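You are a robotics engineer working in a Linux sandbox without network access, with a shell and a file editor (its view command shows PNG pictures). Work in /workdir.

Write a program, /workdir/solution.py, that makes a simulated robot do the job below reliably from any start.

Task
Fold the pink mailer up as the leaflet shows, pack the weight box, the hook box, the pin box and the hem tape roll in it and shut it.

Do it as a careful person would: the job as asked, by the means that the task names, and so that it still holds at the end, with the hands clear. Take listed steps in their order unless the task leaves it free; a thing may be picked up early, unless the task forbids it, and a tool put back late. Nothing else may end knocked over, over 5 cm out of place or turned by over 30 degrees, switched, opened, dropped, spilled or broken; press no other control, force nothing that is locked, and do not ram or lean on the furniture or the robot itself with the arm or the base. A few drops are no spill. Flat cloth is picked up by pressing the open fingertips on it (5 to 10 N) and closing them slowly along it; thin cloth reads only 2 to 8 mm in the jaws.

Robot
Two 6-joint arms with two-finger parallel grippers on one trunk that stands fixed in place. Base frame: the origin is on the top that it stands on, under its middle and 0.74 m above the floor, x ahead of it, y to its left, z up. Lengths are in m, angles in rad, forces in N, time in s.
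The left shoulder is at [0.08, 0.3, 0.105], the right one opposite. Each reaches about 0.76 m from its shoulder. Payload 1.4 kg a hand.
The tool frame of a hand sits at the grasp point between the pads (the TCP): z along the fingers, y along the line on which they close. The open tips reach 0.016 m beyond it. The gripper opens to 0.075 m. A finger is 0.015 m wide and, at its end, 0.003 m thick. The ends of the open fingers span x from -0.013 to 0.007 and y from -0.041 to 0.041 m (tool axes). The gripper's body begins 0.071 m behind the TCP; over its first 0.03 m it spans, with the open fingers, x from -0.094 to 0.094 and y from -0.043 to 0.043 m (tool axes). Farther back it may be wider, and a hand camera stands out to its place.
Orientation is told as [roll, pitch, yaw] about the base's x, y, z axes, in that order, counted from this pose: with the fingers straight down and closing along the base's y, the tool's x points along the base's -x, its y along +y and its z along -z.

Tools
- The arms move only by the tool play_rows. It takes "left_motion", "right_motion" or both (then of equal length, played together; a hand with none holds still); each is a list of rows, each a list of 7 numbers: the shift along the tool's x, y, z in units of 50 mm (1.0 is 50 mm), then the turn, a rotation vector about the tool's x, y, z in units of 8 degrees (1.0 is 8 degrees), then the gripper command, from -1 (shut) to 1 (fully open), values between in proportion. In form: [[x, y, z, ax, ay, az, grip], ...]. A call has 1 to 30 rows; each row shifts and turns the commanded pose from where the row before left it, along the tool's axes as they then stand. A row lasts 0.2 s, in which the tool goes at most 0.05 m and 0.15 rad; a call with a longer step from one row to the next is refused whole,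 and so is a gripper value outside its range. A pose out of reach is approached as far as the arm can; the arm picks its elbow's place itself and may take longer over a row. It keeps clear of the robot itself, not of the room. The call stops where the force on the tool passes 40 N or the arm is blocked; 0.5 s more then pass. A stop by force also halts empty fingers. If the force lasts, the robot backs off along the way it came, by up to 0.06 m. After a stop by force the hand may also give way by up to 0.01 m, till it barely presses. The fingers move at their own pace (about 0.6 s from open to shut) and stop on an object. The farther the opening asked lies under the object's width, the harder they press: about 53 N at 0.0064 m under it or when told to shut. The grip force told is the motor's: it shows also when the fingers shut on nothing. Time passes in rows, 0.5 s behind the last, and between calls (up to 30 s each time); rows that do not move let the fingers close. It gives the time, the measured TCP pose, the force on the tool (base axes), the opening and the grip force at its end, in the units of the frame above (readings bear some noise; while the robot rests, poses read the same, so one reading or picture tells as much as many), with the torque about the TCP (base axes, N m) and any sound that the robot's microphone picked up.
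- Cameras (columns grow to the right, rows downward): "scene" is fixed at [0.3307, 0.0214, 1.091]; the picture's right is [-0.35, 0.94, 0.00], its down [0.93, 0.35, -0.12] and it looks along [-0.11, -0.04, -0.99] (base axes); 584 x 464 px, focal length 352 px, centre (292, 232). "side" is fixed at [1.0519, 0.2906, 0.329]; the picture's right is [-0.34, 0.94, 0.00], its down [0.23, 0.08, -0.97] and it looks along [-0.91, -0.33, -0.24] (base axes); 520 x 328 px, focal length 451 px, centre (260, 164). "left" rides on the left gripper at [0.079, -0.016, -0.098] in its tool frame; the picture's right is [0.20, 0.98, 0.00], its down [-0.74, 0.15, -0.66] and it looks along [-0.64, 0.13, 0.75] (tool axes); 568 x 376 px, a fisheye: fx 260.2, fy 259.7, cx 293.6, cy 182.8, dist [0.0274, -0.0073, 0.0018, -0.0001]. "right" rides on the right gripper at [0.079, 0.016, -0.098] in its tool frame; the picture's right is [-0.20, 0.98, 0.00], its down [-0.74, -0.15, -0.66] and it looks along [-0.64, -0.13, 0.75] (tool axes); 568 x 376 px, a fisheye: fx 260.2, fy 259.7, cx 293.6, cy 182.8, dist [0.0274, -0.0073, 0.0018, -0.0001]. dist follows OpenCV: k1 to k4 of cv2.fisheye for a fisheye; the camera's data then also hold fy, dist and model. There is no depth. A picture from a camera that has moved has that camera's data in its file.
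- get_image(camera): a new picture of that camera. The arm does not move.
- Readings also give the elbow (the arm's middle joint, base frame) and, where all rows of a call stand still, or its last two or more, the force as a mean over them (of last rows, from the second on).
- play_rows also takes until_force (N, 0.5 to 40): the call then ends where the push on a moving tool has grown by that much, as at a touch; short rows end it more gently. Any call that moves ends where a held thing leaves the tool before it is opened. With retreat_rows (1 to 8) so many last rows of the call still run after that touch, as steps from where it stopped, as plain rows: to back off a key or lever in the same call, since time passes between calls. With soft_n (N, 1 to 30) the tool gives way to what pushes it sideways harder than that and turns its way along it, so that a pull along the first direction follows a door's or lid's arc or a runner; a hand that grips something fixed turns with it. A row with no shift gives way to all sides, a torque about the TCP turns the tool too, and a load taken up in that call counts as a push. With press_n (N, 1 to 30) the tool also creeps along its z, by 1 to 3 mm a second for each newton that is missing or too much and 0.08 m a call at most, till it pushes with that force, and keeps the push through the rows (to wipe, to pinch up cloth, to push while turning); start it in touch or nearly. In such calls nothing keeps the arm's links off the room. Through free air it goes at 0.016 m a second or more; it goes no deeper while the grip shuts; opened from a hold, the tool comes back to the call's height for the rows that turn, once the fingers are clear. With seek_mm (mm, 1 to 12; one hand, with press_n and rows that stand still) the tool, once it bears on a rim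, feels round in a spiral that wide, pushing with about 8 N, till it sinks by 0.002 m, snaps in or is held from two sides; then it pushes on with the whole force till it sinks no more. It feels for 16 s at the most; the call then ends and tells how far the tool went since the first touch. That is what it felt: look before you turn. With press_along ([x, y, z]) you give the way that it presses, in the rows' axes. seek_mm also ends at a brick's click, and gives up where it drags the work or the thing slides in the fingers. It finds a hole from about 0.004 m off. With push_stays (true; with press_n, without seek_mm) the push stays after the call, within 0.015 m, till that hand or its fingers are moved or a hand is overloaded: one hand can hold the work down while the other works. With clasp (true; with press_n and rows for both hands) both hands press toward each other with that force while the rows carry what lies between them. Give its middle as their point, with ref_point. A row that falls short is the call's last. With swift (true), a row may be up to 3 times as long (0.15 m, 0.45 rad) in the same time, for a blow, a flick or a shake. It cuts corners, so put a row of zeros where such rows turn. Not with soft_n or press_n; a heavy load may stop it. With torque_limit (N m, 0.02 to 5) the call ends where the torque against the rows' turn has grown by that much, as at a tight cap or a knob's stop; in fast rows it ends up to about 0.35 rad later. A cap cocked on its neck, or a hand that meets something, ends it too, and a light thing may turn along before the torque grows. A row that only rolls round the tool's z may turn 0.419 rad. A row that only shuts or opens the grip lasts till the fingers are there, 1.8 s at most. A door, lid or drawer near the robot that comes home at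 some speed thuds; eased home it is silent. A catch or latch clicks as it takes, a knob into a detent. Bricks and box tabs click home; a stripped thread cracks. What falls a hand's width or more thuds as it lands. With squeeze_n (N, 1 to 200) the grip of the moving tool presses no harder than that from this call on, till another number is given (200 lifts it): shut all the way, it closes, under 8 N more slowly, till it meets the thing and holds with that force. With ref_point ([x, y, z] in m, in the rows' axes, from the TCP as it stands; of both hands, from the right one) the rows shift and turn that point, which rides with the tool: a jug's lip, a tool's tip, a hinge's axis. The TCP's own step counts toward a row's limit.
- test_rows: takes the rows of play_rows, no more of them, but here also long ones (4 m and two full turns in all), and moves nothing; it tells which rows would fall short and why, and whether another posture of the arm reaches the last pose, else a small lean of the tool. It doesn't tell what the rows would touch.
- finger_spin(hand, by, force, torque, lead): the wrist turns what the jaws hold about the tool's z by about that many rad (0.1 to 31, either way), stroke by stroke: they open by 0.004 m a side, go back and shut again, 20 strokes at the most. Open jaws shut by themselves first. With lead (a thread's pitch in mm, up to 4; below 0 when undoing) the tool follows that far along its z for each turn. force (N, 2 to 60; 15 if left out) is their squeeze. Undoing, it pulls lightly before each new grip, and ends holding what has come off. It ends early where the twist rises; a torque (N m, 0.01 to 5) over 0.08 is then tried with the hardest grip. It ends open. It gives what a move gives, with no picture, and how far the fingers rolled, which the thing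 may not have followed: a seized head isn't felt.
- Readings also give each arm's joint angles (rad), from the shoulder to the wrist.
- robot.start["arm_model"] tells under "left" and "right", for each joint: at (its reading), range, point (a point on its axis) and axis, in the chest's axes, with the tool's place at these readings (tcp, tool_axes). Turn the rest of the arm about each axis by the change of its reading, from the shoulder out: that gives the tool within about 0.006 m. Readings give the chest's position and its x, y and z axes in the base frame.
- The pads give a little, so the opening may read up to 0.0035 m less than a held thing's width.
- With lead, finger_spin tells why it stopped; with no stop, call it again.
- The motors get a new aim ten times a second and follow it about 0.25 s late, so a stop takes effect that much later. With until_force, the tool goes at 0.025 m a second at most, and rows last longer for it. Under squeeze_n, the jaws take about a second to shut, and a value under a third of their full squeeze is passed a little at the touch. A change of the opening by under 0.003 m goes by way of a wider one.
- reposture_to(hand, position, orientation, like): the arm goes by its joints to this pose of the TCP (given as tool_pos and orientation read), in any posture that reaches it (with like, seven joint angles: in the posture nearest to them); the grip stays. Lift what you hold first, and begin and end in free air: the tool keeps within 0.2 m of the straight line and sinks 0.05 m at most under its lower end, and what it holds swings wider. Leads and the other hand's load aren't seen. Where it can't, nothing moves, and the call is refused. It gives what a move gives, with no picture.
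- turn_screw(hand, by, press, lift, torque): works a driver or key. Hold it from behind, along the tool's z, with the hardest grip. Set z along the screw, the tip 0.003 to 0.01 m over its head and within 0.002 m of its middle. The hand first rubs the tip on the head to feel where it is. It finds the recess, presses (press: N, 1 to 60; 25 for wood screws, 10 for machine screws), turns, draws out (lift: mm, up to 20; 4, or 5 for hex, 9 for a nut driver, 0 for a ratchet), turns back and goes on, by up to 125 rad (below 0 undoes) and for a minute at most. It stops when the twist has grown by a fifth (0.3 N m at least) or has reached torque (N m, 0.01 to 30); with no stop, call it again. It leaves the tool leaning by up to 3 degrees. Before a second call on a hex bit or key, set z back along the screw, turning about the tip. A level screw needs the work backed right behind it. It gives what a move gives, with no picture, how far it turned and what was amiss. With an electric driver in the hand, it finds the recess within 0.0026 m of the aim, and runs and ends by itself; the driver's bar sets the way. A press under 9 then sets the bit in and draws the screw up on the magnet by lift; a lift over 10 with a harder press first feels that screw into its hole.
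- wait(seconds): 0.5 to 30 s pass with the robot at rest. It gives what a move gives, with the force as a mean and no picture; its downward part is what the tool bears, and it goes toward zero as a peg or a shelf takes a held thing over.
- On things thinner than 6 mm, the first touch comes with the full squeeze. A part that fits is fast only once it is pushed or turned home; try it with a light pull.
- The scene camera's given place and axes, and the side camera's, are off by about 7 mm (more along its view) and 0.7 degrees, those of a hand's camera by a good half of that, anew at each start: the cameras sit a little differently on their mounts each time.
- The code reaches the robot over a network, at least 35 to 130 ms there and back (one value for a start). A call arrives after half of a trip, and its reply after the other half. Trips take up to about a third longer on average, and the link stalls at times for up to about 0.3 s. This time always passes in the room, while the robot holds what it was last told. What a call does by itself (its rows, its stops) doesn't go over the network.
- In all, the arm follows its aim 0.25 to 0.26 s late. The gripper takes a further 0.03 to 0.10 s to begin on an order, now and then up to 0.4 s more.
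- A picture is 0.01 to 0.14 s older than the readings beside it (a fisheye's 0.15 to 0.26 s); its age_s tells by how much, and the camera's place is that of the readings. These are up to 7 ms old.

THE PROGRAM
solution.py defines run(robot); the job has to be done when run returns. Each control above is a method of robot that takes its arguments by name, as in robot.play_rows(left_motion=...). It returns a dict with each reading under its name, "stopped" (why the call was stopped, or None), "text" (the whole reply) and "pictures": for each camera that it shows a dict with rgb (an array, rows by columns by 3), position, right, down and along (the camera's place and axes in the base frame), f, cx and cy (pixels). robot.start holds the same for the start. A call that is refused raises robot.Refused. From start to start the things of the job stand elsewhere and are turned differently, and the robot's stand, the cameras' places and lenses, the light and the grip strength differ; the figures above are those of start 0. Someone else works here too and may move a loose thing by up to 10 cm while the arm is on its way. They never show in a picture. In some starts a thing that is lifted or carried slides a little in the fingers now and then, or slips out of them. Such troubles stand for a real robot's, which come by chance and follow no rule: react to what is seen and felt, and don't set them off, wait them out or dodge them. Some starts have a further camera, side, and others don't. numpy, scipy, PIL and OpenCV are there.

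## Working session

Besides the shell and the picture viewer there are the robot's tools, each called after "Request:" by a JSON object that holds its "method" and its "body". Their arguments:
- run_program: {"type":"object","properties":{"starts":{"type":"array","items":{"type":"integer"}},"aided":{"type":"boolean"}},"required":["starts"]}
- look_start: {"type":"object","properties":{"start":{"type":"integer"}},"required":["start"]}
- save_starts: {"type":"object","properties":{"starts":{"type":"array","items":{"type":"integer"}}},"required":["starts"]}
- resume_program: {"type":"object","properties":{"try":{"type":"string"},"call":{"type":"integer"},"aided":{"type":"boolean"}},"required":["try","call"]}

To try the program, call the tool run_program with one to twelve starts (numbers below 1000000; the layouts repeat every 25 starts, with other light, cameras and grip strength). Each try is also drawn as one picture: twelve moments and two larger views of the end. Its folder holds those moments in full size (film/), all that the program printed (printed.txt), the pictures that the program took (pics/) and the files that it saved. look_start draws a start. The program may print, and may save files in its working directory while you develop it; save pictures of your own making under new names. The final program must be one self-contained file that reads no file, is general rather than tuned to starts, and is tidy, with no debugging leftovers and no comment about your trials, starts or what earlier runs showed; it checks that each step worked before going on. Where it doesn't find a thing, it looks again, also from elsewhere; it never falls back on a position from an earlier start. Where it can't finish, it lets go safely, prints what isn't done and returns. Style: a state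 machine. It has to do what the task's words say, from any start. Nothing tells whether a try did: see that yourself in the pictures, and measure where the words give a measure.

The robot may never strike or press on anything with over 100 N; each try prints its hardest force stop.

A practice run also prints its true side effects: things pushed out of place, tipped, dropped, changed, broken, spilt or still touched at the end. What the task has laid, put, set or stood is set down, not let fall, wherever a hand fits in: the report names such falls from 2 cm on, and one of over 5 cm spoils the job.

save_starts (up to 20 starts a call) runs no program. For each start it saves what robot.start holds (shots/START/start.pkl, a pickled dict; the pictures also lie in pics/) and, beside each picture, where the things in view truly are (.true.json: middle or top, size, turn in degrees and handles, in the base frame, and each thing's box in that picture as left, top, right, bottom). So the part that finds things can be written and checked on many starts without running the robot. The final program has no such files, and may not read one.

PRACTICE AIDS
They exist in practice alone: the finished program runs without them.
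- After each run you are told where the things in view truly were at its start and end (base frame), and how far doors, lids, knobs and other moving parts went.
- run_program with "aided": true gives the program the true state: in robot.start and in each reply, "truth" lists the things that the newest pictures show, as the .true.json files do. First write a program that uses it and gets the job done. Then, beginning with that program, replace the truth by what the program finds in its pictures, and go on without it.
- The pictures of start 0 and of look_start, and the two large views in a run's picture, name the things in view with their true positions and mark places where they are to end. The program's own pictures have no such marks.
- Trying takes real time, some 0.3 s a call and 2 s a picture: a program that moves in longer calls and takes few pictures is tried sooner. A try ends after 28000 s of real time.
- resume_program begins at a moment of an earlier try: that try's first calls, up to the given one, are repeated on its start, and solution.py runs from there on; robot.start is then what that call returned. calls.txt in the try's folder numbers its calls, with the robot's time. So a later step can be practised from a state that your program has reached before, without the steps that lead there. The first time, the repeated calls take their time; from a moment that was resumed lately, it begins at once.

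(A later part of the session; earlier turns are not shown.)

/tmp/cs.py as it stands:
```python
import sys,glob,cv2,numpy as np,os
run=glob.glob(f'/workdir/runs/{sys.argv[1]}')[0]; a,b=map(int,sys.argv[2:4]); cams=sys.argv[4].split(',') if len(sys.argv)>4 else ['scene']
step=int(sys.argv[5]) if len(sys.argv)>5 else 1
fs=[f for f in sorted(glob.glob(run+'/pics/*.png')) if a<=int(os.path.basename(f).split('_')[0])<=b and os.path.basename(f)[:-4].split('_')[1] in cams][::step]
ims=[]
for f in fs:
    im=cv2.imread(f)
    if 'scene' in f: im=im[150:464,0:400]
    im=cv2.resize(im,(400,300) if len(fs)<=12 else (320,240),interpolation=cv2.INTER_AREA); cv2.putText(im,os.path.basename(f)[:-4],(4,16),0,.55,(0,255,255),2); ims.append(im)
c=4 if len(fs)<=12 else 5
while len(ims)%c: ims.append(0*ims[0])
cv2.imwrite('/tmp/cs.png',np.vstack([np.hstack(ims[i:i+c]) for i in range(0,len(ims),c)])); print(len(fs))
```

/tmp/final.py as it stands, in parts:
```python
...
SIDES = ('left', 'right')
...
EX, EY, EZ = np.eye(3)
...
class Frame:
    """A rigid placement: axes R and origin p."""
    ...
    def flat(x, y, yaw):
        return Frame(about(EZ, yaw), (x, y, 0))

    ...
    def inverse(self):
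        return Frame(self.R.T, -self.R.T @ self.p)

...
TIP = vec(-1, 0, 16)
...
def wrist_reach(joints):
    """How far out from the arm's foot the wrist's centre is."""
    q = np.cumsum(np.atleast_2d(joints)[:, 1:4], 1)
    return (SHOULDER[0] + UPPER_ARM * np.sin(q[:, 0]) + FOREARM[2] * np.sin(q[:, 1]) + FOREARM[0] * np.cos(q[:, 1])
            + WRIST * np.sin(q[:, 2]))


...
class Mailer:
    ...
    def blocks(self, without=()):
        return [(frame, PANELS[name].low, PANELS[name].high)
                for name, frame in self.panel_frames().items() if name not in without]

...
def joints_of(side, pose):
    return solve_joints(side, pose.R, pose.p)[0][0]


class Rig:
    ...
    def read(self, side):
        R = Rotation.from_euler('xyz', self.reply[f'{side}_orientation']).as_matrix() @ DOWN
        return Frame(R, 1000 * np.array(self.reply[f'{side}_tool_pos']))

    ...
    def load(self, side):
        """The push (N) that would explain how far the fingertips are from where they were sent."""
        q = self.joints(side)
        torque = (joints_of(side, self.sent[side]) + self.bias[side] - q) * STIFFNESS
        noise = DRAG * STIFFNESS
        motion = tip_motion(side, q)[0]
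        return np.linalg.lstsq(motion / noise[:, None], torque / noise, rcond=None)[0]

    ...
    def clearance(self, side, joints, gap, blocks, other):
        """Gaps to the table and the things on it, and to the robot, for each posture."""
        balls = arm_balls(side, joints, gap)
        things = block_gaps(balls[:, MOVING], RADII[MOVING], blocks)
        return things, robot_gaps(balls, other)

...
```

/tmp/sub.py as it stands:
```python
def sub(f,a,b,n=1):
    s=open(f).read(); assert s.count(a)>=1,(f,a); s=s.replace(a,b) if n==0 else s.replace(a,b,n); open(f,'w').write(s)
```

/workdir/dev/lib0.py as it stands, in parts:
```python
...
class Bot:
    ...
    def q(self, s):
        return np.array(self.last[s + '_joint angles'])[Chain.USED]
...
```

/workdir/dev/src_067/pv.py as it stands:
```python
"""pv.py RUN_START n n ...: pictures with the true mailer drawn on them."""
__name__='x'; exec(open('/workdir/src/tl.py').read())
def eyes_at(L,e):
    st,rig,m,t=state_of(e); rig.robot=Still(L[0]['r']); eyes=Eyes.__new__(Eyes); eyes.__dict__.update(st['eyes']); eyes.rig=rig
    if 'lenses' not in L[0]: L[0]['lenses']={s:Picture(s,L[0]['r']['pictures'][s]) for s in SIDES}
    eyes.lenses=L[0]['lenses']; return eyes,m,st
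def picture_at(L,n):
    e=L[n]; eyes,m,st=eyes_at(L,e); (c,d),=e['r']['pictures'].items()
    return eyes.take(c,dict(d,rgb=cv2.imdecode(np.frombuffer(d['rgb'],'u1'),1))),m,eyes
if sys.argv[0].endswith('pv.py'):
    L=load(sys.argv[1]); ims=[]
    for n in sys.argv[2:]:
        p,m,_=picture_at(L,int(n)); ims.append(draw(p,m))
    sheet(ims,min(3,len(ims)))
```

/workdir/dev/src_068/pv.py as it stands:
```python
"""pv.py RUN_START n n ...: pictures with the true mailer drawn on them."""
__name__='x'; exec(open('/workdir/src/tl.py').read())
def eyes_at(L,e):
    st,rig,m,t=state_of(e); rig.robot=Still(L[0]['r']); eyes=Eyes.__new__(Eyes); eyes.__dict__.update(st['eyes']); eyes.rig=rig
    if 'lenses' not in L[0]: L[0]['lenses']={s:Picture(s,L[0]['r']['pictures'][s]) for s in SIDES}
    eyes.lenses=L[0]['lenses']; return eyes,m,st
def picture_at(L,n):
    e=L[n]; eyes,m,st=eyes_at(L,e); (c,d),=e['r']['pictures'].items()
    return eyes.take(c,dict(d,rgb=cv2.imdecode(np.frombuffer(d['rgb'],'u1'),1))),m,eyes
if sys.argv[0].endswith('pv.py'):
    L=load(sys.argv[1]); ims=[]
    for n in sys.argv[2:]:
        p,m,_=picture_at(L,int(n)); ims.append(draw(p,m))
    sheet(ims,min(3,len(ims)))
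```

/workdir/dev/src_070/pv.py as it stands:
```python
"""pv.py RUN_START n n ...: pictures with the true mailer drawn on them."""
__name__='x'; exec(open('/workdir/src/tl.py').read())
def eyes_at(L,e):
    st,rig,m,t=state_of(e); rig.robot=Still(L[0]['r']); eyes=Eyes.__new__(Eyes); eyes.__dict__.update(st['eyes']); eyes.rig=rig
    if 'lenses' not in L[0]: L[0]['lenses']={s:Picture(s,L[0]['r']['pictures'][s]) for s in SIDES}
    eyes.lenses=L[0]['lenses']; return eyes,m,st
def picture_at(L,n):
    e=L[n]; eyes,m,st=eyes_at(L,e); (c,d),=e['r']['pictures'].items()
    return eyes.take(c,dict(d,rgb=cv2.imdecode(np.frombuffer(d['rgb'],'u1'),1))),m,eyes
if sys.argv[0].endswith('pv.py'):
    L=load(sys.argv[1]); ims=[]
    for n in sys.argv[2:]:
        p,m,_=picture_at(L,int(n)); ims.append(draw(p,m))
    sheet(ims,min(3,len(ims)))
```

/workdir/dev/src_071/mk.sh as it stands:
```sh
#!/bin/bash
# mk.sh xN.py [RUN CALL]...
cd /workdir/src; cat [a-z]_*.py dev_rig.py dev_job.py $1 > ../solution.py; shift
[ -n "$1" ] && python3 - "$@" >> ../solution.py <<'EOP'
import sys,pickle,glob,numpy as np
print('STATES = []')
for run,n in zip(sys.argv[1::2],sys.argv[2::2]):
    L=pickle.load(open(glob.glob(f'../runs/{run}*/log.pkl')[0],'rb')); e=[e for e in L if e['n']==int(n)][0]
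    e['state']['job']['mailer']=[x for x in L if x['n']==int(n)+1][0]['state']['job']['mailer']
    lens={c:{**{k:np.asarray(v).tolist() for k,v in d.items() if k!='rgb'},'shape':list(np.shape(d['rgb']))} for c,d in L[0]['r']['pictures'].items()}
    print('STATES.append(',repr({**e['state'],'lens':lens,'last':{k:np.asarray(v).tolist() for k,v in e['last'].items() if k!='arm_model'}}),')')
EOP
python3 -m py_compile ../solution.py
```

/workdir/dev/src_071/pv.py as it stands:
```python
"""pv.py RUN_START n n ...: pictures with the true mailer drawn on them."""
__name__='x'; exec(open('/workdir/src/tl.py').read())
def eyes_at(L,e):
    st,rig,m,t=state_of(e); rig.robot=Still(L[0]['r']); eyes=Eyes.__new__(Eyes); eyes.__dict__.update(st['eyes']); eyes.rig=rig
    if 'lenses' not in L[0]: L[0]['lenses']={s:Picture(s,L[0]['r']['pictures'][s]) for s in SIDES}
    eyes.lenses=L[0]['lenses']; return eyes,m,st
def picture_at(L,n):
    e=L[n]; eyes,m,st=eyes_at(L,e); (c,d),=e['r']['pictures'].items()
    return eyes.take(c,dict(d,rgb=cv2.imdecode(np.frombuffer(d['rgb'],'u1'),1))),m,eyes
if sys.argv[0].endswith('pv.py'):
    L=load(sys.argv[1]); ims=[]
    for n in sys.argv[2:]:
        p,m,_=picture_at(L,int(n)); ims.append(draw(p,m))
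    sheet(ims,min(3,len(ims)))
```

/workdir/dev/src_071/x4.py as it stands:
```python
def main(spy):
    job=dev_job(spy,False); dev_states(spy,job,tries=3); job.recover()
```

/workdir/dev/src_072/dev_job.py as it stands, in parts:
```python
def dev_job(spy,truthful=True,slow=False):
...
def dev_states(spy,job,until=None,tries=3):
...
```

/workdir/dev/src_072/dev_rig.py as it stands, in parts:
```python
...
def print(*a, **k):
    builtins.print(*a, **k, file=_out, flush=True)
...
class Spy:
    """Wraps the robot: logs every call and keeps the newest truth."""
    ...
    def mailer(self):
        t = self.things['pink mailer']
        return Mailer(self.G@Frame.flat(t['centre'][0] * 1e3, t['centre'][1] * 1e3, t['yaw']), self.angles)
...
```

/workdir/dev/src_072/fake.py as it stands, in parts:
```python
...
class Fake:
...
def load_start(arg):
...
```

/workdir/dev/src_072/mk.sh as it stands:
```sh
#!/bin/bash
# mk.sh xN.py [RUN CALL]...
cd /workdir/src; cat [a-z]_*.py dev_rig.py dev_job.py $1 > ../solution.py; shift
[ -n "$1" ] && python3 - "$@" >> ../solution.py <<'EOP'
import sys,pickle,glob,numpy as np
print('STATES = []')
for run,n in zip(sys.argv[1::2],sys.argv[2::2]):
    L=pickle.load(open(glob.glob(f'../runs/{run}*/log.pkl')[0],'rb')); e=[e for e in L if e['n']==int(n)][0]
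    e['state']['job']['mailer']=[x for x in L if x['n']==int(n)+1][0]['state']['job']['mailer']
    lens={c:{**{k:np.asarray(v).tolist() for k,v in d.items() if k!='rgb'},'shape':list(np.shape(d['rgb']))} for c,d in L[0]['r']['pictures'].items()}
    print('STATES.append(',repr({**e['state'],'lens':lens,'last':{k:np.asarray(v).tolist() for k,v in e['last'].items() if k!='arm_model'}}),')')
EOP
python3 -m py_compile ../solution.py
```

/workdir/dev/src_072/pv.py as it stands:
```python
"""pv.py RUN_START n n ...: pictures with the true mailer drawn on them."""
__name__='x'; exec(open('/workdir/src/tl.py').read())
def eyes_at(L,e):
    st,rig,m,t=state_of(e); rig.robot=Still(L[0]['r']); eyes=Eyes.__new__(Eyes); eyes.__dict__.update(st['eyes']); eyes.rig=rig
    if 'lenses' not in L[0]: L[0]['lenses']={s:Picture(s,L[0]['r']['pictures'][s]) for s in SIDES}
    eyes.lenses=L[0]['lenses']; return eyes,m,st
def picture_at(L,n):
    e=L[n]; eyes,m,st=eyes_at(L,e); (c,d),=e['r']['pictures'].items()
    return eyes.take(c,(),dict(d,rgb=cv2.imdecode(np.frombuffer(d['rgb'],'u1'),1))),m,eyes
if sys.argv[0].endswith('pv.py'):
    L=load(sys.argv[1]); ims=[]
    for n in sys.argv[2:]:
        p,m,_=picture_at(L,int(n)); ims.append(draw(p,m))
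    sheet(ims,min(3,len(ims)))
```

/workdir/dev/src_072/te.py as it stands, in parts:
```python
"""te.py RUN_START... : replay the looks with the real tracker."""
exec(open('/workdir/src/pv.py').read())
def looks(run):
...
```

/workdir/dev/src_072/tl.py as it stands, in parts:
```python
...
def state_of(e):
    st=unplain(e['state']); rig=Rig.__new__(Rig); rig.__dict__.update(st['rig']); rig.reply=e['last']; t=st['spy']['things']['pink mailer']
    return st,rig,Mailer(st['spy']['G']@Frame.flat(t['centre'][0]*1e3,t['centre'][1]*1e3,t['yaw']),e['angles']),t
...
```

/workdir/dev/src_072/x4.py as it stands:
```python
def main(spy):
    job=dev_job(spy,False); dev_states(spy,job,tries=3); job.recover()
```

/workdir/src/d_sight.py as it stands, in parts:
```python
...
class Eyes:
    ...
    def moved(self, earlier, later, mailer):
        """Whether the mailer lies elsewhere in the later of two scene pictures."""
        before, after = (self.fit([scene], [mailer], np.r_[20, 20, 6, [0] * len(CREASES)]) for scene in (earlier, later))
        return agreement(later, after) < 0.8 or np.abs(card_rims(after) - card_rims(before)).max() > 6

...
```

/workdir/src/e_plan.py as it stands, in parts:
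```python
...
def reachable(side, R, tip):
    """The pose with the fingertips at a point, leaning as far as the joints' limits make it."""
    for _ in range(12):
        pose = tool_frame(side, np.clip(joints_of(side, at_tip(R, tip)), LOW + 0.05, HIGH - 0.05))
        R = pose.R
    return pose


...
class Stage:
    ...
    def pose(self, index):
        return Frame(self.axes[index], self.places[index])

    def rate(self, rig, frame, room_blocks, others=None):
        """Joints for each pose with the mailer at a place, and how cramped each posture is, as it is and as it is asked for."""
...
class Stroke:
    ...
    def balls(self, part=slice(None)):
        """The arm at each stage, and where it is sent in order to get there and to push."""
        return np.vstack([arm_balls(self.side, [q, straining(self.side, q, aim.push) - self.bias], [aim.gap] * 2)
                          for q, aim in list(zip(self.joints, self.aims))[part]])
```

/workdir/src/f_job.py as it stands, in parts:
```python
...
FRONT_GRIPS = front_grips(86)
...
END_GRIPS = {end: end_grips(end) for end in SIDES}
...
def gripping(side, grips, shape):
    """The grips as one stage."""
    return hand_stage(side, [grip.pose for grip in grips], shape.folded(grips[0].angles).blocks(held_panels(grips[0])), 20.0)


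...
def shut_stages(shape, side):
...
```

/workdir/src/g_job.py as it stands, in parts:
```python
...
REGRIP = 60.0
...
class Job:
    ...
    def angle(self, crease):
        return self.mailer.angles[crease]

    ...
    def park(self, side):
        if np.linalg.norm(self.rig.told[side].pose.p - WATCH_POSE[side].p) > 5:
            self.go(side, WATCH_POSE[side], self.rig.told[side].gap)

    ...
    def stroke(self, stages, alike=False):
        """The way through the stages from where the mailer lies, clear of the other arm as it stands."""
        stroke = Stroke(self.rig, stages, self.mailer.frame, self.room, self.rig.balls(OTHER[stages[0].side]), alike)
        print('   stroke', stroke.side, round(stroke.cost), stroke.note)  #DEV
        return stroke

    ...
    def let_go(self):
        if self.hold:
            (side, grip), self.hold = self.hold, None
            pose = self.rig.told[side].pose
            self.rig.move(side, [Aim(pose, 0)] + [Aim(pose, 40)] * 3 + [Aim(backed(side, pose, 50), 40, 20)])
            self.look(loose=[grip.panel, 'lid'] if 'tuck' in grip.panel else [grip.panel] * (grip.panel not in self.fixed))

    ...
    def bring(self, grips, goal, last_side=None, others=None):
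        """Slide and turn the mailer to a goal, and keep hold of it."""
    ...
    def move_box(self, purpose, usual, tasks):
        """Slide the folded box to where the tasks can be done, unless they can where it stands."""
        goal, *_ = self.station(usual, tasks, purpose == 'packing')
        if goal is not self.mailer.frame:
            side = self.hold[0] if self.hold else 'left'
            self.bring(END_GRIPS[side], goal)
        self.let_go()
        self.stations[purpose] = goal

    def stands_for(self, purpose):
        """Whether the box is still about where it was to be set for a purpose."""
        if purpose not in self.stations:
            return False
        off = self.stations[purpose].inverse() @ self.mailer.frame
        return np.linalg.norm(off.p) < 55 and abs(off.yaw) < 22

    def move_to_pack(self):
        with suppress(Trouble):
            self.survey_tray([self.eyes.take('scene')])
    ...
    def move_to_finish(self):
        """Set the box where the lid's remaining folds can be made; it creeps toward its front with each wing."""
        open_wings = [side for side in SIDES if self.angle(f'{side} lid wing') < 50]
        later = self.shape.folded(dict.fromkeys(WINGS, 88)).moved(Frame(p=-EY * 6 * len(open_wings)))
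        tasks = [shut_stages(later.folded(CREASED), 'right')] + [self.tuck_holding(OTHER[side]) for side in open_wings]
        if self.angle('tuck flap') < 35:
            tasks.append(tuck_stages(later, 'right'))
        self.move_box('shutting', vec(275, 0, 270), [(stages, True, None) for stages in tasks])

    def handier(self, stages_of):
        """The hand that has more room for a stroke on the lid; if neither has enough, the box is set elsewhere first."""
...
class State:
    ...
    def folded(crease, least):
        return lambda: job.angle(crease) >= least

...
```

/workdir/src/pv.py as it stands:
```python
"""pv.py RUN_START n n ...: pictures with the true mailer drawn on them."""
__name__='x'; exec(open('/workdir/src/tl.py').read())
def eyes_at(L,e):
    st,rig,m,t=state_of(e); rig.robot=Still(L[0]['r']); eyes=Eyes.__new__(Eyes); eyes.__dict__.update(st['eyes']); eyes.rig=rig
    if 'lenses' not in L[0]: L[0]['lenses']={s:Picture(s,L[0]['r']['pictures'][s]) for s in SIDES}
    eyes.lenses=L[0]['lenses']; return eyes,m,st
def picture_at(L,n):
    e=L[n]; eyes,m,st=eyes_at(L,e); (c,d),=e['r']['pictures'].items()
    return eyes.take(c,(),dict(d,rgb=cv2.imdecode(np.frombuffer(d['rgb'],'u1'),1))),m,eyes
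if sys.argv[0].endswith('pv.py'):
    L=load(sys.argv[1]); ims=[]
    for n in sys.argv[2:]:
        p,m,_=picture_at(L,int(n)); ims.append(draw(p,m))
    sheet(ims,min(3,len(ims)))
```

View /tmp/cs.png

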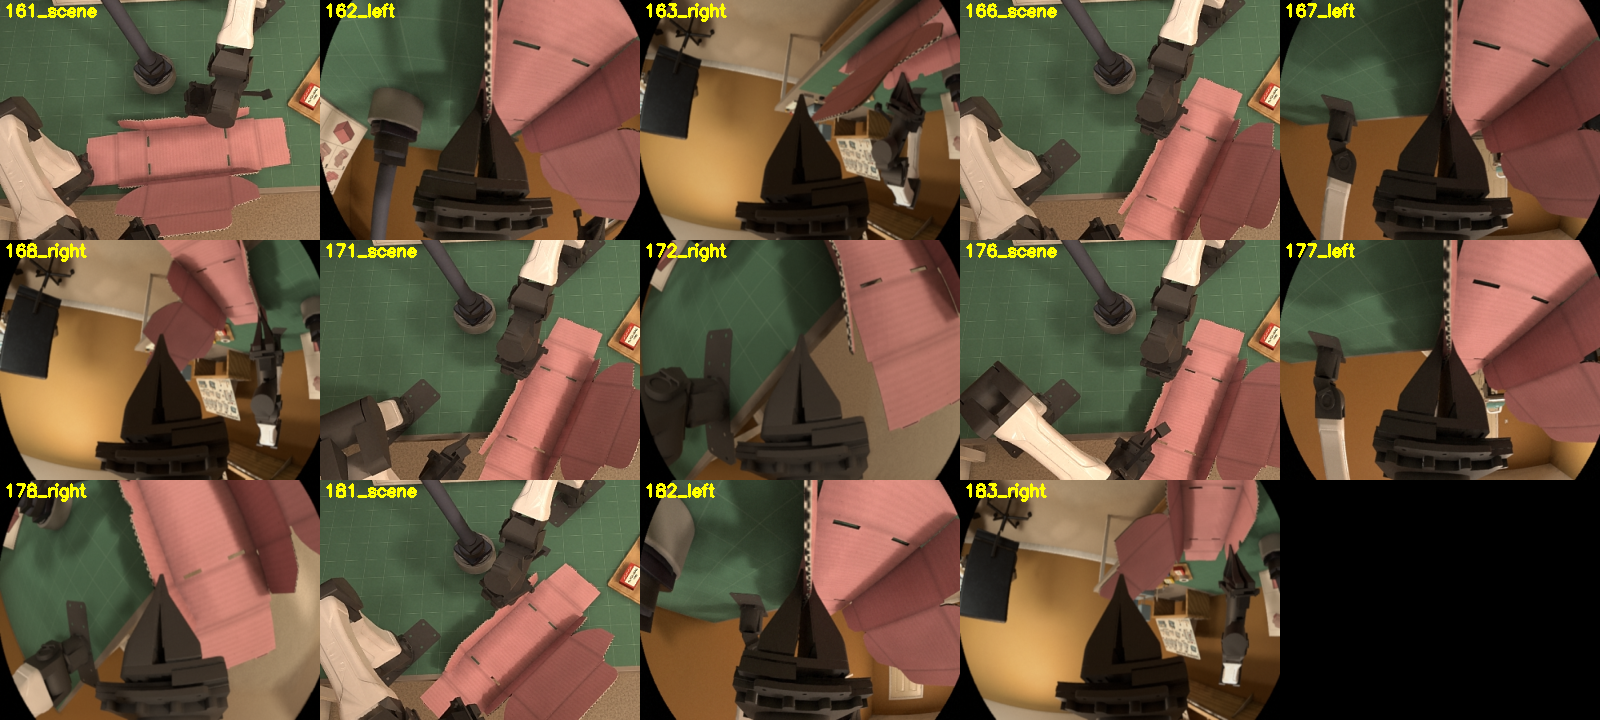

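```bash
cd /workdir/runs; ls 072_start106/pics/*scene.png | xargs -n1 basename | sed 's/_scene.png//' | tail -22 | tr '\n' ' '; python3 /tmp/cs.py 072_start106 232 345 scene
```

```text
232 237 246 252 257 262 266 271 275 280 283 288 306 311 315 319 323 327 331 335 338 341 22
```

View /tmp/cs.png

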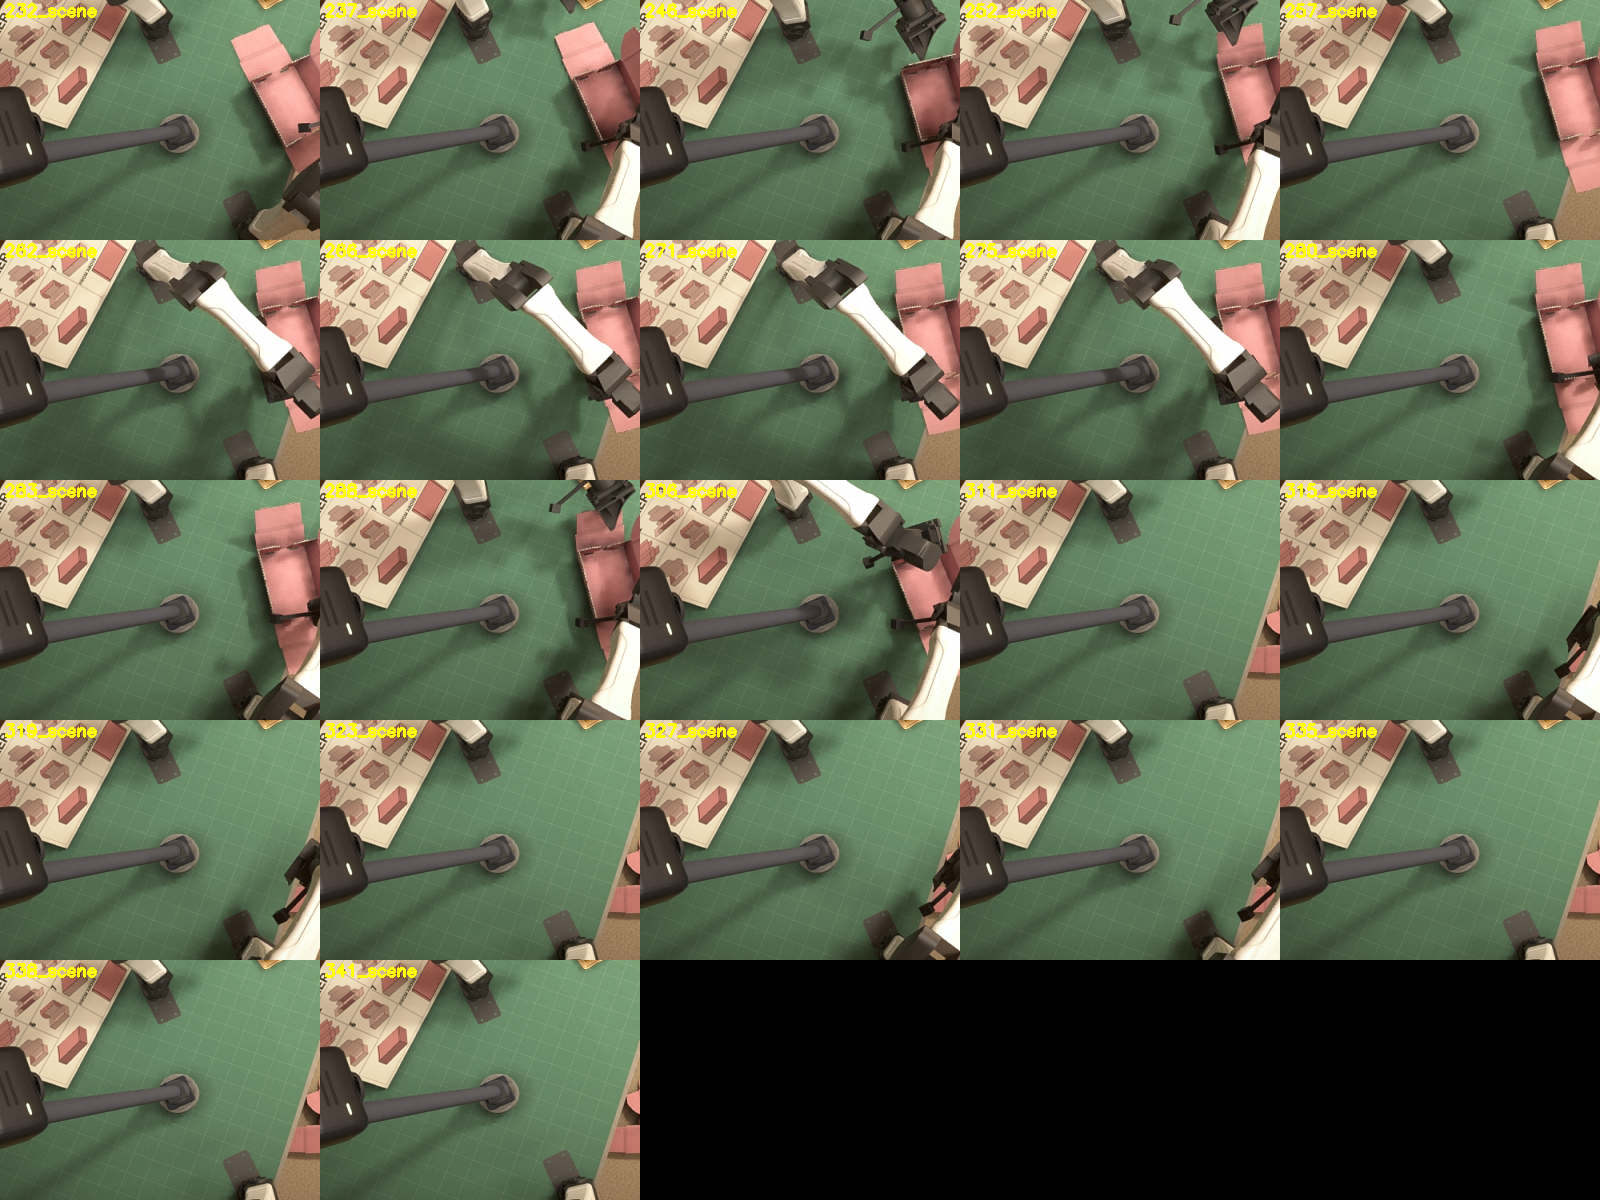

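```bash
cd /workdir/runs; sed -i 's/if .scene. in f: im=im\[150:464,0:400\]/if "scene" in f:\n        import json; d=json.load(open(f[:-3]+"json")); v=np.array([.22,-.03,0])-d["position"]; u=[np.dot(v,d[k]) for k in ("right","down","along")]; im=cv2.getRectSubPix(im,(360,270),(d["cx"]+d["f"]*u[0]\/u[2],d["cy"]+d["f"]*u[1]\/u[2]))/' /tmp/cs.py;  ls 072_start108/pics/*scene.png | xargs -n1 basename | sed 's/_scene.png//' | tail -40 | tr '\n' ' '; python3 /tmp/cs.py 072_start108 480 610 scene 2
```

```text
396 405 411 415 419 423 427 431 435 440 446 454 462 471 475 480 484 488 492 497 501 505 510 516 524 532 541 545 551 559 567 573 577 581 585 589 593 597 600 604 13
```

View /tmp/cs.png

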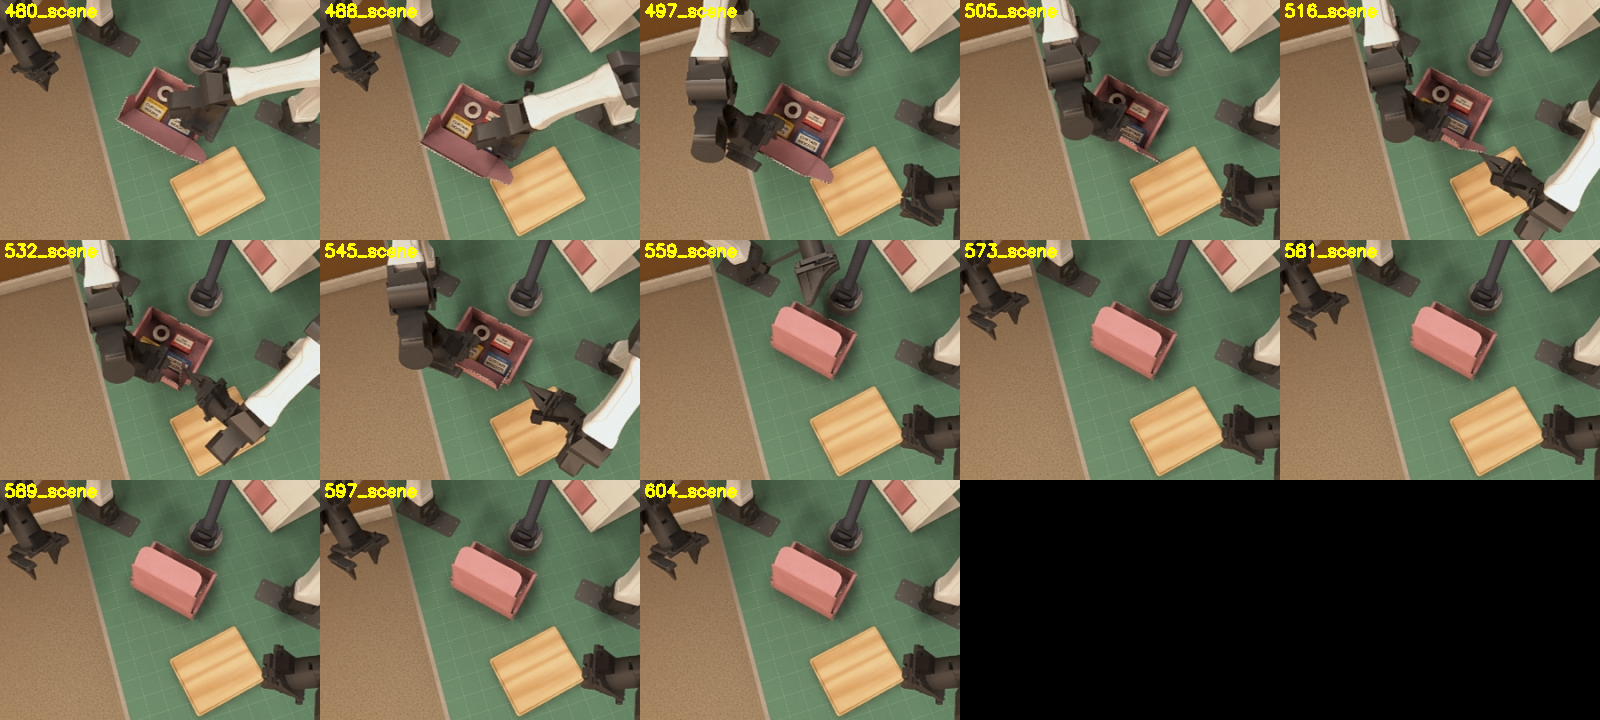

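```bash
cd /workdir/src; cat fake.py; cat /tmp/s1.py; cat tl.py; cat lib.py; ls /tmp/*.pkl | head -30
```

```text
"""Kinematic stand-in for the robot, to dry-run solution.py offline."""
import pickle,sys,numpy as np
exec(open('/workdir/solution.py').read())
import sys; _out=sys.stdout; LOG=type('N',(),{'append':lambda *a:None})()
class Fake:
    class Refused(Exception): pass
    def __init__(self,start):
        self.start=start; self.r=dict(start); rig=Rig(self); self.T={s:rig.read(s) for s in SIDES}; self.r['stopped']=None
    def put(self,s,T,gap):
        q,room=solve_joints(s,T.R,T.p); q=q[0]; m=MIRROR[s]
        if room[0]<-2e-2: print('   FAKE: out of reach',s,np.round(q,2).tolist())
        self.T[s]=T; self.r[s+'_tool_pos']=list(T.p/1e3); self.r[s+'_orientation']=list(Rotation.from_matrix(T.R@DOWN).as_euler('xyz'))
        self.r[s+'_joint angles']=[m*q[0],q[1],0,q[2],q[3],m*q[4]+np.pi/2,m*q[5]]; self.r[s+'_finger_gap']=self.squeeze(s,gap)/1e3
    def squeeze(self,s,gap):
        self.r['heard']='click' if self.kw.get('squeeze_n')==10 else None
        if not self.r['heard']: del self.r['heard']
        return next((n.width-1 for n in NOTIONS.values() if abs(gap-n.width+10)<1e-3),max(gap,2.5))
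    def play_rows(self,left_motion=None,right_motion=None,**kw):
        self.kw=kw; n=len(left_motion or right_motion); worst=1e9; low=1e9
        for k in range(n):
            for s,m in (('left',left_motion),('right',right_motion)):
                if m:
                    r=np.array(m[k]); assert np.linalg.norm(r[:3])<=1 and np.linalg.norm(r[3:6])*np.radians(8)<=.15
                    self.put(s,self.T[s]@Frame(turn(r[3:6]*np.radians(8)),r[:3]*50),(r[6]+1)*37.5)
            rig=Rig.__new__(Rig); rig.reply=self.r; rig.bias=self.job.rig.bias; b={s:arm_balls(s,rig.joints(s),rig.gap(s)) for s in SIDES}
            g=[robot_gaps(b['left'])[0],robot_gaps(b['right'])[0],robot_gaps(b['left'],b['right'])[0]+.01]
            if min(g)<worst: worst=min(g); who=['left','right','both'][np.argmin(g)],k,n,[rig.read(s).p.round().tolist() for s in SIDES]
            low=min(low,*[block_gaps(b[s][:,FINGER_COUNT:HAND_COUNT],RADII[FINGER_COUNT:HAND_COUNT],self.job.room[:2])[0] for s in SIDES])
        if worst<12 or low<3: print('   FAKE: robot gap %.0f, table gap %.0f'%(worst,low),who,[x.name for x in __import__('traceback').extract_stack()][5:-4])
        self.r['t']+=n*.2+.6; self.r=dict(self.r); return self.r
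    def test_rows(self,**kw): self.tests=getattr(self,'tests',0)+1; return {}
    def keep(self,spy):
        if self.name.isdigit(): pickle.dump((spy.state(),{k:v for k,v in self.r.items() if k not in('pictures','truth')}),open(f'/tmp/fk_{self.name}@{spy.number}.pkl','wb'))
    def wait(self,seconds): self.r['t']+=seconds; return self.r
    def get_image(self,camera): return dict(pictures={camera:self.start['pictures'].get(camera)})
def load_start(arg):
    import json,glob
    global STATE
    if '@' in arg:
        STATE,r=pickle.load(open(f'/tmp/fk_{arg}.pkl','rb')); s=load_start(arg.split('@')[0]); s.pop('truth'); STATE.update(last={},lens={c:dict(d,shape=d['rgb'].shape) for c,d in s['pictures'].items()}); return {**s,**r}
    if ':' in arg:
        d,n=arg.split(':'); L=pickle.load(open(glob.glob(f'/workdir/runs/{d}*/log.pkl')[0],'rb')); e=[e for e in L if e['n']==int(n)][0]
        e['state']['job']['mailer']=[x for x in L if x['n']==int(n)+1][0]['state']['job']['mailer']; r={**L[0]['r'],**e['last']}; r.pop('truth',0); STATE={**e['state'],'last':{},'lens':{c:dict(d,shape=np.shape(d['rgb'])) for c,d in r['pictures'].items()}}; return r
    s=pickle.load(open(f'/workdir/shots/{arg}/start.pkl','rb')); s['truth']=sum([json.load(open(f))['things'] for f in glob.glob(f'/workdir/shots/{arg}/pics/*.true.json')],[]); return s
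if __name__=='__main__':
    for a in sys.argv[1:]:
        f=Fake(load_start(a)); t=time.time(); f.name=a
        try: main(Spy(f))
        except Trouble as e: print('TROUBLE',e,[x.name for x in __import__('traceback').extract_tb(e.__traceback__)][2:])
        print(a,'robot time',round(f.r['t']),'cpu',round(time.time()-t,1),'tests',getattr(f,'tests',0))
import sys; args=sys.argv[1:]; sys.argv=['x']; __name__='x'
exec(open('/workdir/src/fake.py').read())
f=Fake(load_start(args[0])); f.name='x'; spy=Spy(f); job=dev_job(spy,False); self=job
print(self.mailer.frame.p,self.mailer.frame.yaw,self.angle('lid'),self.angle('tuck flap'))
for side in ('right',):
    st={'shut':shut_stages,'tuck':tuck_stages}[args[1]](self.shape,side)
    R=[s.rate(job.rig,self.mailer.frame,job.room) for s in st]; C=np.array([r[1] for r in R]).T
    for k in np.argsort(np.minimum(C,3000).sum(1))[:5]:
        q=np.array([r[0][k] for r in R]); print(side,k,np.minimum(C[k],9999).round().astype(int).tolist()); j=np.argmax(C[k]); print('    worst',j,q[j].round(2).tolist(),'gap',robot_gaps(arm_balls(side,q[j],0)).round())
"""tl.py RUN_START a b [creases]: per call, true angles and the fingertips in the mailer's frame."""
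exec(open('/workdir/src/lib.py').read())
exec(open('/workdir/src/dev_rig.py').read().split("class Spy")[0].replace("_out = open('out.txt', 'w')","_out=sys.stdout"))
def load(run): return pickle.load(open(glob.glob(f'/workdir/runs/{run.replace("_","_start")}/log.pkl')[0],'rb'))
def state_of(e):
    st=unplain(e['state']); rig=Rig.__new__(Rig); rig.__dict__.update(st['rig']); rig.reply=e['last']; t=st['spy']['things']['pink mailer']
    return st,rig,Mailer(st['spy']['G']@Frame.flat(t['centre'][0]*1e3,t['centre'][1]*1e3,t['yaw']),e['angles']),t
if __name__=='__main__':
    L=load(sys.argv[1]); a,b=map(int,sys.argv[2:4]); names=sys.argv[4].split(','); sides=[s for s in SIDES if s[0] in (sys.argv[5:] or ['lr'])[0]]
    I=lambda v:' '.join('%d'%round(x) for x in v)
    for e in L:
        if a<=e['n']<=b and e['name'] not in('get_image','start'):
            st,rig,m,t=state_of(e); F=m.frame
            print(e['n'],I([*F.p[:2],F.yaw]),'t%d'%t['tilt'] if t['tilt'] else '',' '.join(f"{SHORT[n]}={e['angles'][n]:.0f}"+'?'*(n not in e['fresh']) for n in CREASES if SHORT[n] in names),
              *[f"| {s[0]} {I(F.local(rig.pose(s)(TIP)))} ({I(F.R.T@rig.lag(s))}) F {I(F.R.T@rig.load(s))} g{rig.gap(s):.0f}" for s in sides],e['r'].get('heard','') , 'STOP'*bool(e['r'].get('stopped')))
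import glob,pickle,time,json,sys
for f in sorted(glob.glob('/workdir/src/[a-z]_*.py')): exec(compile(open(f).read(),f,'exec'))
np.set_printoptions(precision=1,suppress=True,linewidth=200)
class Still:
    Refused=Exception
    def __init__(s,start): s.start=start
def truth_of(n):
    return {t['name']:t for f in glob.glob(f'/workdir/shots/{n}/pics/*.true.json') for t in json.load(open(f))['things']}
def draw(pic,mailer,scale=1,extra=None):
    im=pic.rgb.astype('u1')[...,::-1].copy(); im[pic.hidden]=im[pic.hidden]*.6+[60,0,0]
    im=cv2.resize(im,None,fx=scale,fy=scale,interpolation=cv2.INTER_CUBIC)
    for m,c in ((extra,(0,255,0)),(mailer,(0,255,255))):
        if m is not None:
            for o in np.split(np.int32(np.round(((pic.project(card_rims(m))+.5)*scale-.5)*16)),RIM_ENDS): cv2.polylines(im,[o],True,c,1,cv2.LINE_AA,4)
    return im
def sheet(ims,cols,name='/workdir/dev/v.png'):
    h=max(i.shape[0] for i in ims); w=max(i.shape[1] for i in ims); ims=[cv2.copyMakeBorder(i,0,h-i.shape[0],0,w-i.shape[1],0) for i in ims]
    ims+=[np.zeros((h,w,3),'u1')]*(-len(ims)%cols); cv2.imwrite(name,np.vstack([np.hstack(ims[k:k+cols]) for k in range(0,len(ims),cols)]))
/tmp/fing.pkl
/tmp/fk_0@0.pkl
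/tmp/fk_0@1.pkl
/tmp/fk_0@10.pkl
/tmp/fk_0@11.pkl
/tmp/fk_0@12.pkl
/tmp/fk_0@13.pkl
/tmp/fk_0@14.pkl
/tmp/fk_0@15.pkl
/tmp/fk_0@16.pkl
/tmp/fk_0@17.pkl
/tmp/fk_0@18.pkl
/tmp/fk_0@19.pkl
/tmp/fk_0@2.pkl
/tmp/fk_0@3.pkl
/tmp/fk_0@4.pkl
/tmp/fk_0@5.pkl
/tmp/fk_0@6.pkl
/tmp/fk_0@7.pkl
/tmp/fk_0@8.pkl
/tmp/fk_0@9.pkl
/tmp/fk_11@0.pkl
/tmp/fk_11@1.pkl
/tmp/fk_11@10.pkl
/tmp/fk_11@11.pkl
/tmp/fk_11@12.pkl
/tmp/fk_11@13.pkl
/tmp/fk_11@14.pkl
/tmp/fk_11@15.pkl
/tmp/fk_11@16.pkl
```

```bash
cd /workdir/src; ./mk.sh x4.py; cat > /tmp/s2.py <<'E'
import sys; args=sys.argv[1:]; sys.argv=['x']; __name__='x'
exec(open('/workdir/src/fake.py').read())
f=Fake(load_start(args[0])); f.name='x'; spy=Spy(f); job=dev_job(spy,False); self=job
print(self.mailer.frame.p,self.mailer.frame.yaw,self.angle('lid'),self.angle('tuck flap'))
self.mailer=self.mailer.moved(Frame.flat(*map(float,args[1:4]))).folded({'lid':5,'tuck flap':51,'back wall':87.4})
for s in SIDES: self.park(s)
try:
    side=self.handier(shut_stages); work=self.stroke(shut_stages(self.shape,side),True); first=work.aims[0]
    for up in (0,12,24):
        p=reachable(side,first.pose.R,first.pose(TIP)+EZ*up); q=joints_of(side,p)
        print(up,q.round(2).tolist(),wrist_reach(q),self.rig.clearance(side,q[None],first.gap,self.room+self.mailer.blocks(),self.rig.balls('left')))
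    dev_states(spy,job)
except Trouble as e: print(e)
E
OMP_NUM_THREADS=1 python3 /tmp/s2.py 8@19 166 -21 -92; grep -A6 'set the box between' /tmp/fake_8.txt
```

```text
[255. -20.   0.] -90.00000000000001 7 50
   handier {'left': 8876.0, 'right': 3967.0}
   station 5 25 [275. -20.] 240 [13]
   way 10
   legs 253.0 [('right', '30>90 c-90', [-94.0, -25.0, 32.0], 4)]
no free way for the right arm
set the box between the arms
   @ 15 398 502
   station 2 44 [255. -20.] 270 [17, 0, 0, 19]
   way 0
   legs 0.0 [('left', '0>0 c-90', [-94.0, -25.0, 32.0], 4)]
fold the right lid wing
   @ 16 414 512
```

```bash
cd /workdir/src; cat > /tmp/cr.py <<'E'
import sys; sys.argv=['x']; exec(open('/workdir/src/pv.py').read())
for d in sorted(glob.glob('/workdir/runs/071_start*')):
    L=load(d.split('/')[-1].replace('_start','_')); out=[]; last=None; num=None
    for e in L[1:]:
        n=e['state']['spy']['number']
        if n!=num and n>=16:
            st,rig,m,t=state_of(e); F=m.frame
            out.append(f'{n}:'+(f'{F.p[:2].round()} {F.yaw:.0f}' if last is None else f'{(last.inverse()@F).p[:2].round()} {(last.inverse()@F).yaw:.0f}')); last=F
        num=n
    if last is not None: st,rig,m,t=state_of(L[-1]); print(d[-2:],*out,'end',(last.inverse()@m.frame).p[:2].round(),m.frame.p[:2].round())
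E
OMP_NUM_THREADS=1 python3 /tmp/cr.py
```

```text
75 16:[273.   1.] -91 17:[ -2. -16.] -2 18:[ 0. -9.] 1 19:[ 2. -6.] 1 end [  2. -12.] [230.  -0.]
76 16:[271.   1.] -90 17:[ -5. -13.] -4 18:[  1. -14.] 2 19:[ 1. -7.] 1 end [ 1. -9.] [228.   4.]
77 16:[274.  -3.] -90 17:[-2. -2.] -1 18:[ -1. -10.] 0 19:[-1. -4.] 0 end [  5. -10.] [248.  -4.]
79 16:[271.  -3.] -90 17:[-1. -7.] -1 18:[  2. -11.] 1 19:[-2. -4.] -0 end [  1. -13.] [236.  -2.]
81 16:[269.  -2.] -91 17:[-1. -1.] -1 18:[ 0. -4.] 1 19:[-2. -3.] 0 end [  2. -15.] [246.  -1.]
83 16:[274. -20.] -90 17:[ -4. -14.] -3 18:[  2. -34.] 0 19:[-4. -1.] 0 end [ 5. -9.] [216. -17.]
84 16:[228.  60.] -76 17:[-2. -1.] 0 18:[ 1. -2.] 1 19:[ 1. -5.] 2 end [0. 0.] [219.  58.]
86 16:[207.  97.] -75 17:[ -2. -20.] -2 18:[-0. -1.] 0 19:[-2. -1.] 0 end [  0. -16.] [168.  92.]
87 16:[273.  -1.] -90 17:[-0. -6.] -1 18:[ 1. -3.] 1 19:[-0. -5.] -0 end [ 1. -8.] [251.  -2.]
91 16:[234. -20.] -75 end [ 0. -7.] [227. -22.]
92 16:[269.  -0.] -91 17:[ -3. -25.] -1 18:[ -2. -23.] 0 19:[ 1. -6.] 0 end [ -1. -13.] [202.   5.]
93 16:[270.  -2.] -92 17:[  0. -14.] -0 18:[ -1. -12.] -0 19:[ 2. -7.] 1 end [  3. -12.] [225.  -6.]
```

```bash
cd /workdir/src; cat > /tmp/e.py <<'E'
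import sys; sys.path.insert(0,'/tmp')
from sub import sub
sub('g_job.py','''        if goal is not self.mailer.frame:
            side = self.hold[0] if self.hold else 'left'
            self.bring(END_GRIPS[side], goal)
        self.let_go()
        self.stations[purpose] = goal
''','''        if goal is not self.mailer.frame:
            self.bring(self.handle(goal), goal)
        self.let_go()
        self.stations[purpose] = goal

    def handle(self, goal):
        """The grips on that wall of the folded box by which it is best slid to a goal."""
        def cost(grips, handicap):
            rated = [[gripping(side, grips, self.shape).rate(self.rig, frame, self.room)[1] for frame in (self.mailer.frame, goal)]
                     for side in SIDES]
            return np.sum(rated, 1).min() + handicap - REGRIP * bool(self.hold and self.hold[1] in grips)

        print('   handle', [np.round(cost(*c)).item() for c in ((END_GRIPS['left'], 0), (END_GRIPS['right'], 20), (FRONT_GRIPS, 40))])  #DEV
        return min((END_GRIPS['left'], 0), (END_GRIPS['right'], 20), (FRONT_GRIPS, 40), key=lambda choice: cost(*choice))[0]
''')
sub('g_job.py','''moved(Frame(p=-EY * 6 * len(open_wings)))''','''moved(Frame(p=-EY * 11 * len(open_wings)))''')
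E
python3 /tmp/e.py; ./mk.sh x4.py; for a in "8@19 166 -21 -92" "11@19 168 92 -75" "4@19 165 0 -90" "9@19 170 -10 -90"; do echo $a; OMP_NUM_THREADS=1 python3 /tmp/s2.py $a | cut -c1-170; done
```

```text
8@19 166 -21 -92
[255. -20.   0.] -90.00000000000001 7 50
   handier {'left': 8876.0, 'right': 3967.0}
   station 5 25 [275. -20.] 240 [13]
   handle [176.0, 69.0, 50.0]
   way 10
   legs 11.0 [('right', '30>173 c2', [50.0, -67.0, 36.0], 4)]
   stroke right 13 2 1 1 1 1 1 1 1 1 1 1 1 24>59 c-120 | 25>42 c-116 | 30>25 c-112 | 32>20 c-110 | 37>12 c-107 | 43>6 c-105 | 29>26 c-112 | 25>46 c-117 | 24>53 c-118 | 24
0 [0.73, 0.2, 1.21, 1.34, -0.13, -0.29] [332.1] (array([-3.]), array([120.7]))
12 [0.73, 0.22, 1.13, 1.39, -0.13, -0.29] [332.1] (array([3.9]), array([111.7]))
24 [0.73, 0.25, 1.04, 1.46, -0.13, -0.29] [332.1] (array([13.7]), array([100.3]))
shut the lid
   @ 19 528 631
   handier {'left': inf, 'right': 13.0}
   stroke right 13 2 1 1 1 1 1 1 1 1 1 1 1 24>59 c-120 | 25>42 c-116 | 30>25 c-112 | 32>20 c-110 | 37>12 c-107 | 43>6 c-105 | 29>26 c-112 | 25>46 c-117 | 24>53 c-118 | 24
   backstop 38 0 36 60>-120 c115 | 60>-120 c133
LEFT []
11@19 168 92 -75
[255.   0.   0.] -90.00000000000001 7 50
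   handier {'left': 3204.0, 'right': 2373.0}
   station 14 27 [255. -60.] 240 [13]
   handle [81.0, 129.0, 44.0]
   way 17
   legs 4.0 [('left', '30>6 c177', [50.0, -67.0, 36.0], 6)]
   stroke right 99038 473 9562 9744 8761 10034 8401 9317 9575 10505 7808 6856 8002 36>59 c-120 | 37>48 c-114 | 40>37 c-107 | 41>32 c-104 | 45>25 c-100 | 49>20 c-96 | 39>3
0 [0.62, -0.16, 1.65, 1.07, -0.25, -0.36] [256.6] (array([-3.6]), array([0.9]))
12 [0.62, -0.15, 1.59, 1.12, -0.25, -0.36] [256.6] (array([2.8]), array([4.]))
24 [0.62, -0.13, 1.52, 1.17, -0.25, -0.36] [256.6] (array([12.5]), array([8.8]))
shut the lid
   @ 19 490 652
   handier {'left': 419.0, 'right': 15.0}
   stroke right 15 2 1 1 1 1 1 1 4 1 1 1 1 24>59 c-120 | 25>42 c-116 | 30>25 c-112 | 32>20 c-110 | 37>12 c-107 | 43>6 c-105 | 29>26 c-112 | 25>46 c-117 | 24>53 c-118 | 24
   backstop 25 0 17 48>-120 c107 | 60>-135 c90
LEFT []
4@19 165 0 -90
[275.   0.   0.] -90.00000000000001 7 50
   handier {'left': 7256.0, 'right': 7056.0}
   station 15 25 [275.   0.] 240 [13]
   handle [66.0, 69.0, 116.0]
   way 10
   legs 143.0 [('left', '30>90 c-90', [-94.0, -25.0, 32.0], 4)]
   stroke right 369 2 36 16 17 37 44 43 29 90 35 13 8 36>59 c-120 | 37>48 c-114 | 40>37 c-107 | 41>32 c-104 | 45>25 c-100 | 49>20 c-96 | 39>38 c-108 | 36>51 c-115 | 36>55
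0 [0.74, 0.03, 1.48, 1.03, -0.18, -0.25] [309.8] (array([-3.6]), array([47.]))
12 [0.74, 0.04, 1.41, 1.08, -0.18, -0.25] [309.8] (array([2.8]), array([50.6]))
24 [0.74, 0.06, 1.34, 1.13, -0.18, -0.25] [309.8] (array([12.5]), array([55.4]))
shut the lid
   @ 19 459 590
   handier {'left': inf, 'right': 13.0}
   stroke right 13 2 1 1 1 1 1 1 1 1 1 1 1 24>59 c-120 | 25>42 c-116 | 30>25 c-112 | 32>20 c-110 | 37>12 c-107 | 43>6 c-105 | 29>26 c-112 | 25>46 c-117 | 24>53 c-118 | 24
   backstop 37 0 36 60>-120 c115 | 60>-120 c133
LEFT []
9@19 170 -10 -90
[235.  20.   0.] -75.00000000000003 7 50
   handier {'left': 7086.0, 'right': 3501.0}
   station 17 33 [ 235. -100.] 240 [15]
   handle [175.0, 69.0, 98.0]
   way 11
   legs 122.0 [('right', '15>90 c89', [94.0, 25.0, 32.0], 4)]
   stroke right 19 2 1 1 1 1 1 1 7 1 1 1 1 24>59 c-120 | 25>42 c-116 | 30>25 c-112 | 32>20 c-110 | 37>12 c-107 | 43>6 c-105 | 29>26 c-112 | 25>46 c-117 | 24>53 c-118 | 24
0 [0.6, -0.11, 1.53, 1.34, -0.18, -0.42] [251.2] (array([-3.]), array([104.8]))
12 [0.6, -0.09, 1.46, 1.39, -0.18, -0.42] [251.2] (array([3.9]), array([102.4]))
24 [0.6, -0.07, 1.39, 1.44, -0.18, -0.42] [251.2] (array([13.7]), array([100.4]))
shut the lid
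   @ 19 486 599
   handier {'left': inf, 'right': 19.0}
   stroke right 19 2 1 1 1 1 1 1 7 1 1 1 1 24>59 c-120 | 25>42 c-116 | 30>25 c-112 | 32>20 c-110 | 37>12 c-107 | 43>6 c-105 | 29>26 c-112 | 25>46 c-117 | 24>53 c-118 | 24
   backstop 16 0 10 48>-120 c107 | 60>-135 c112
LEFT []
```

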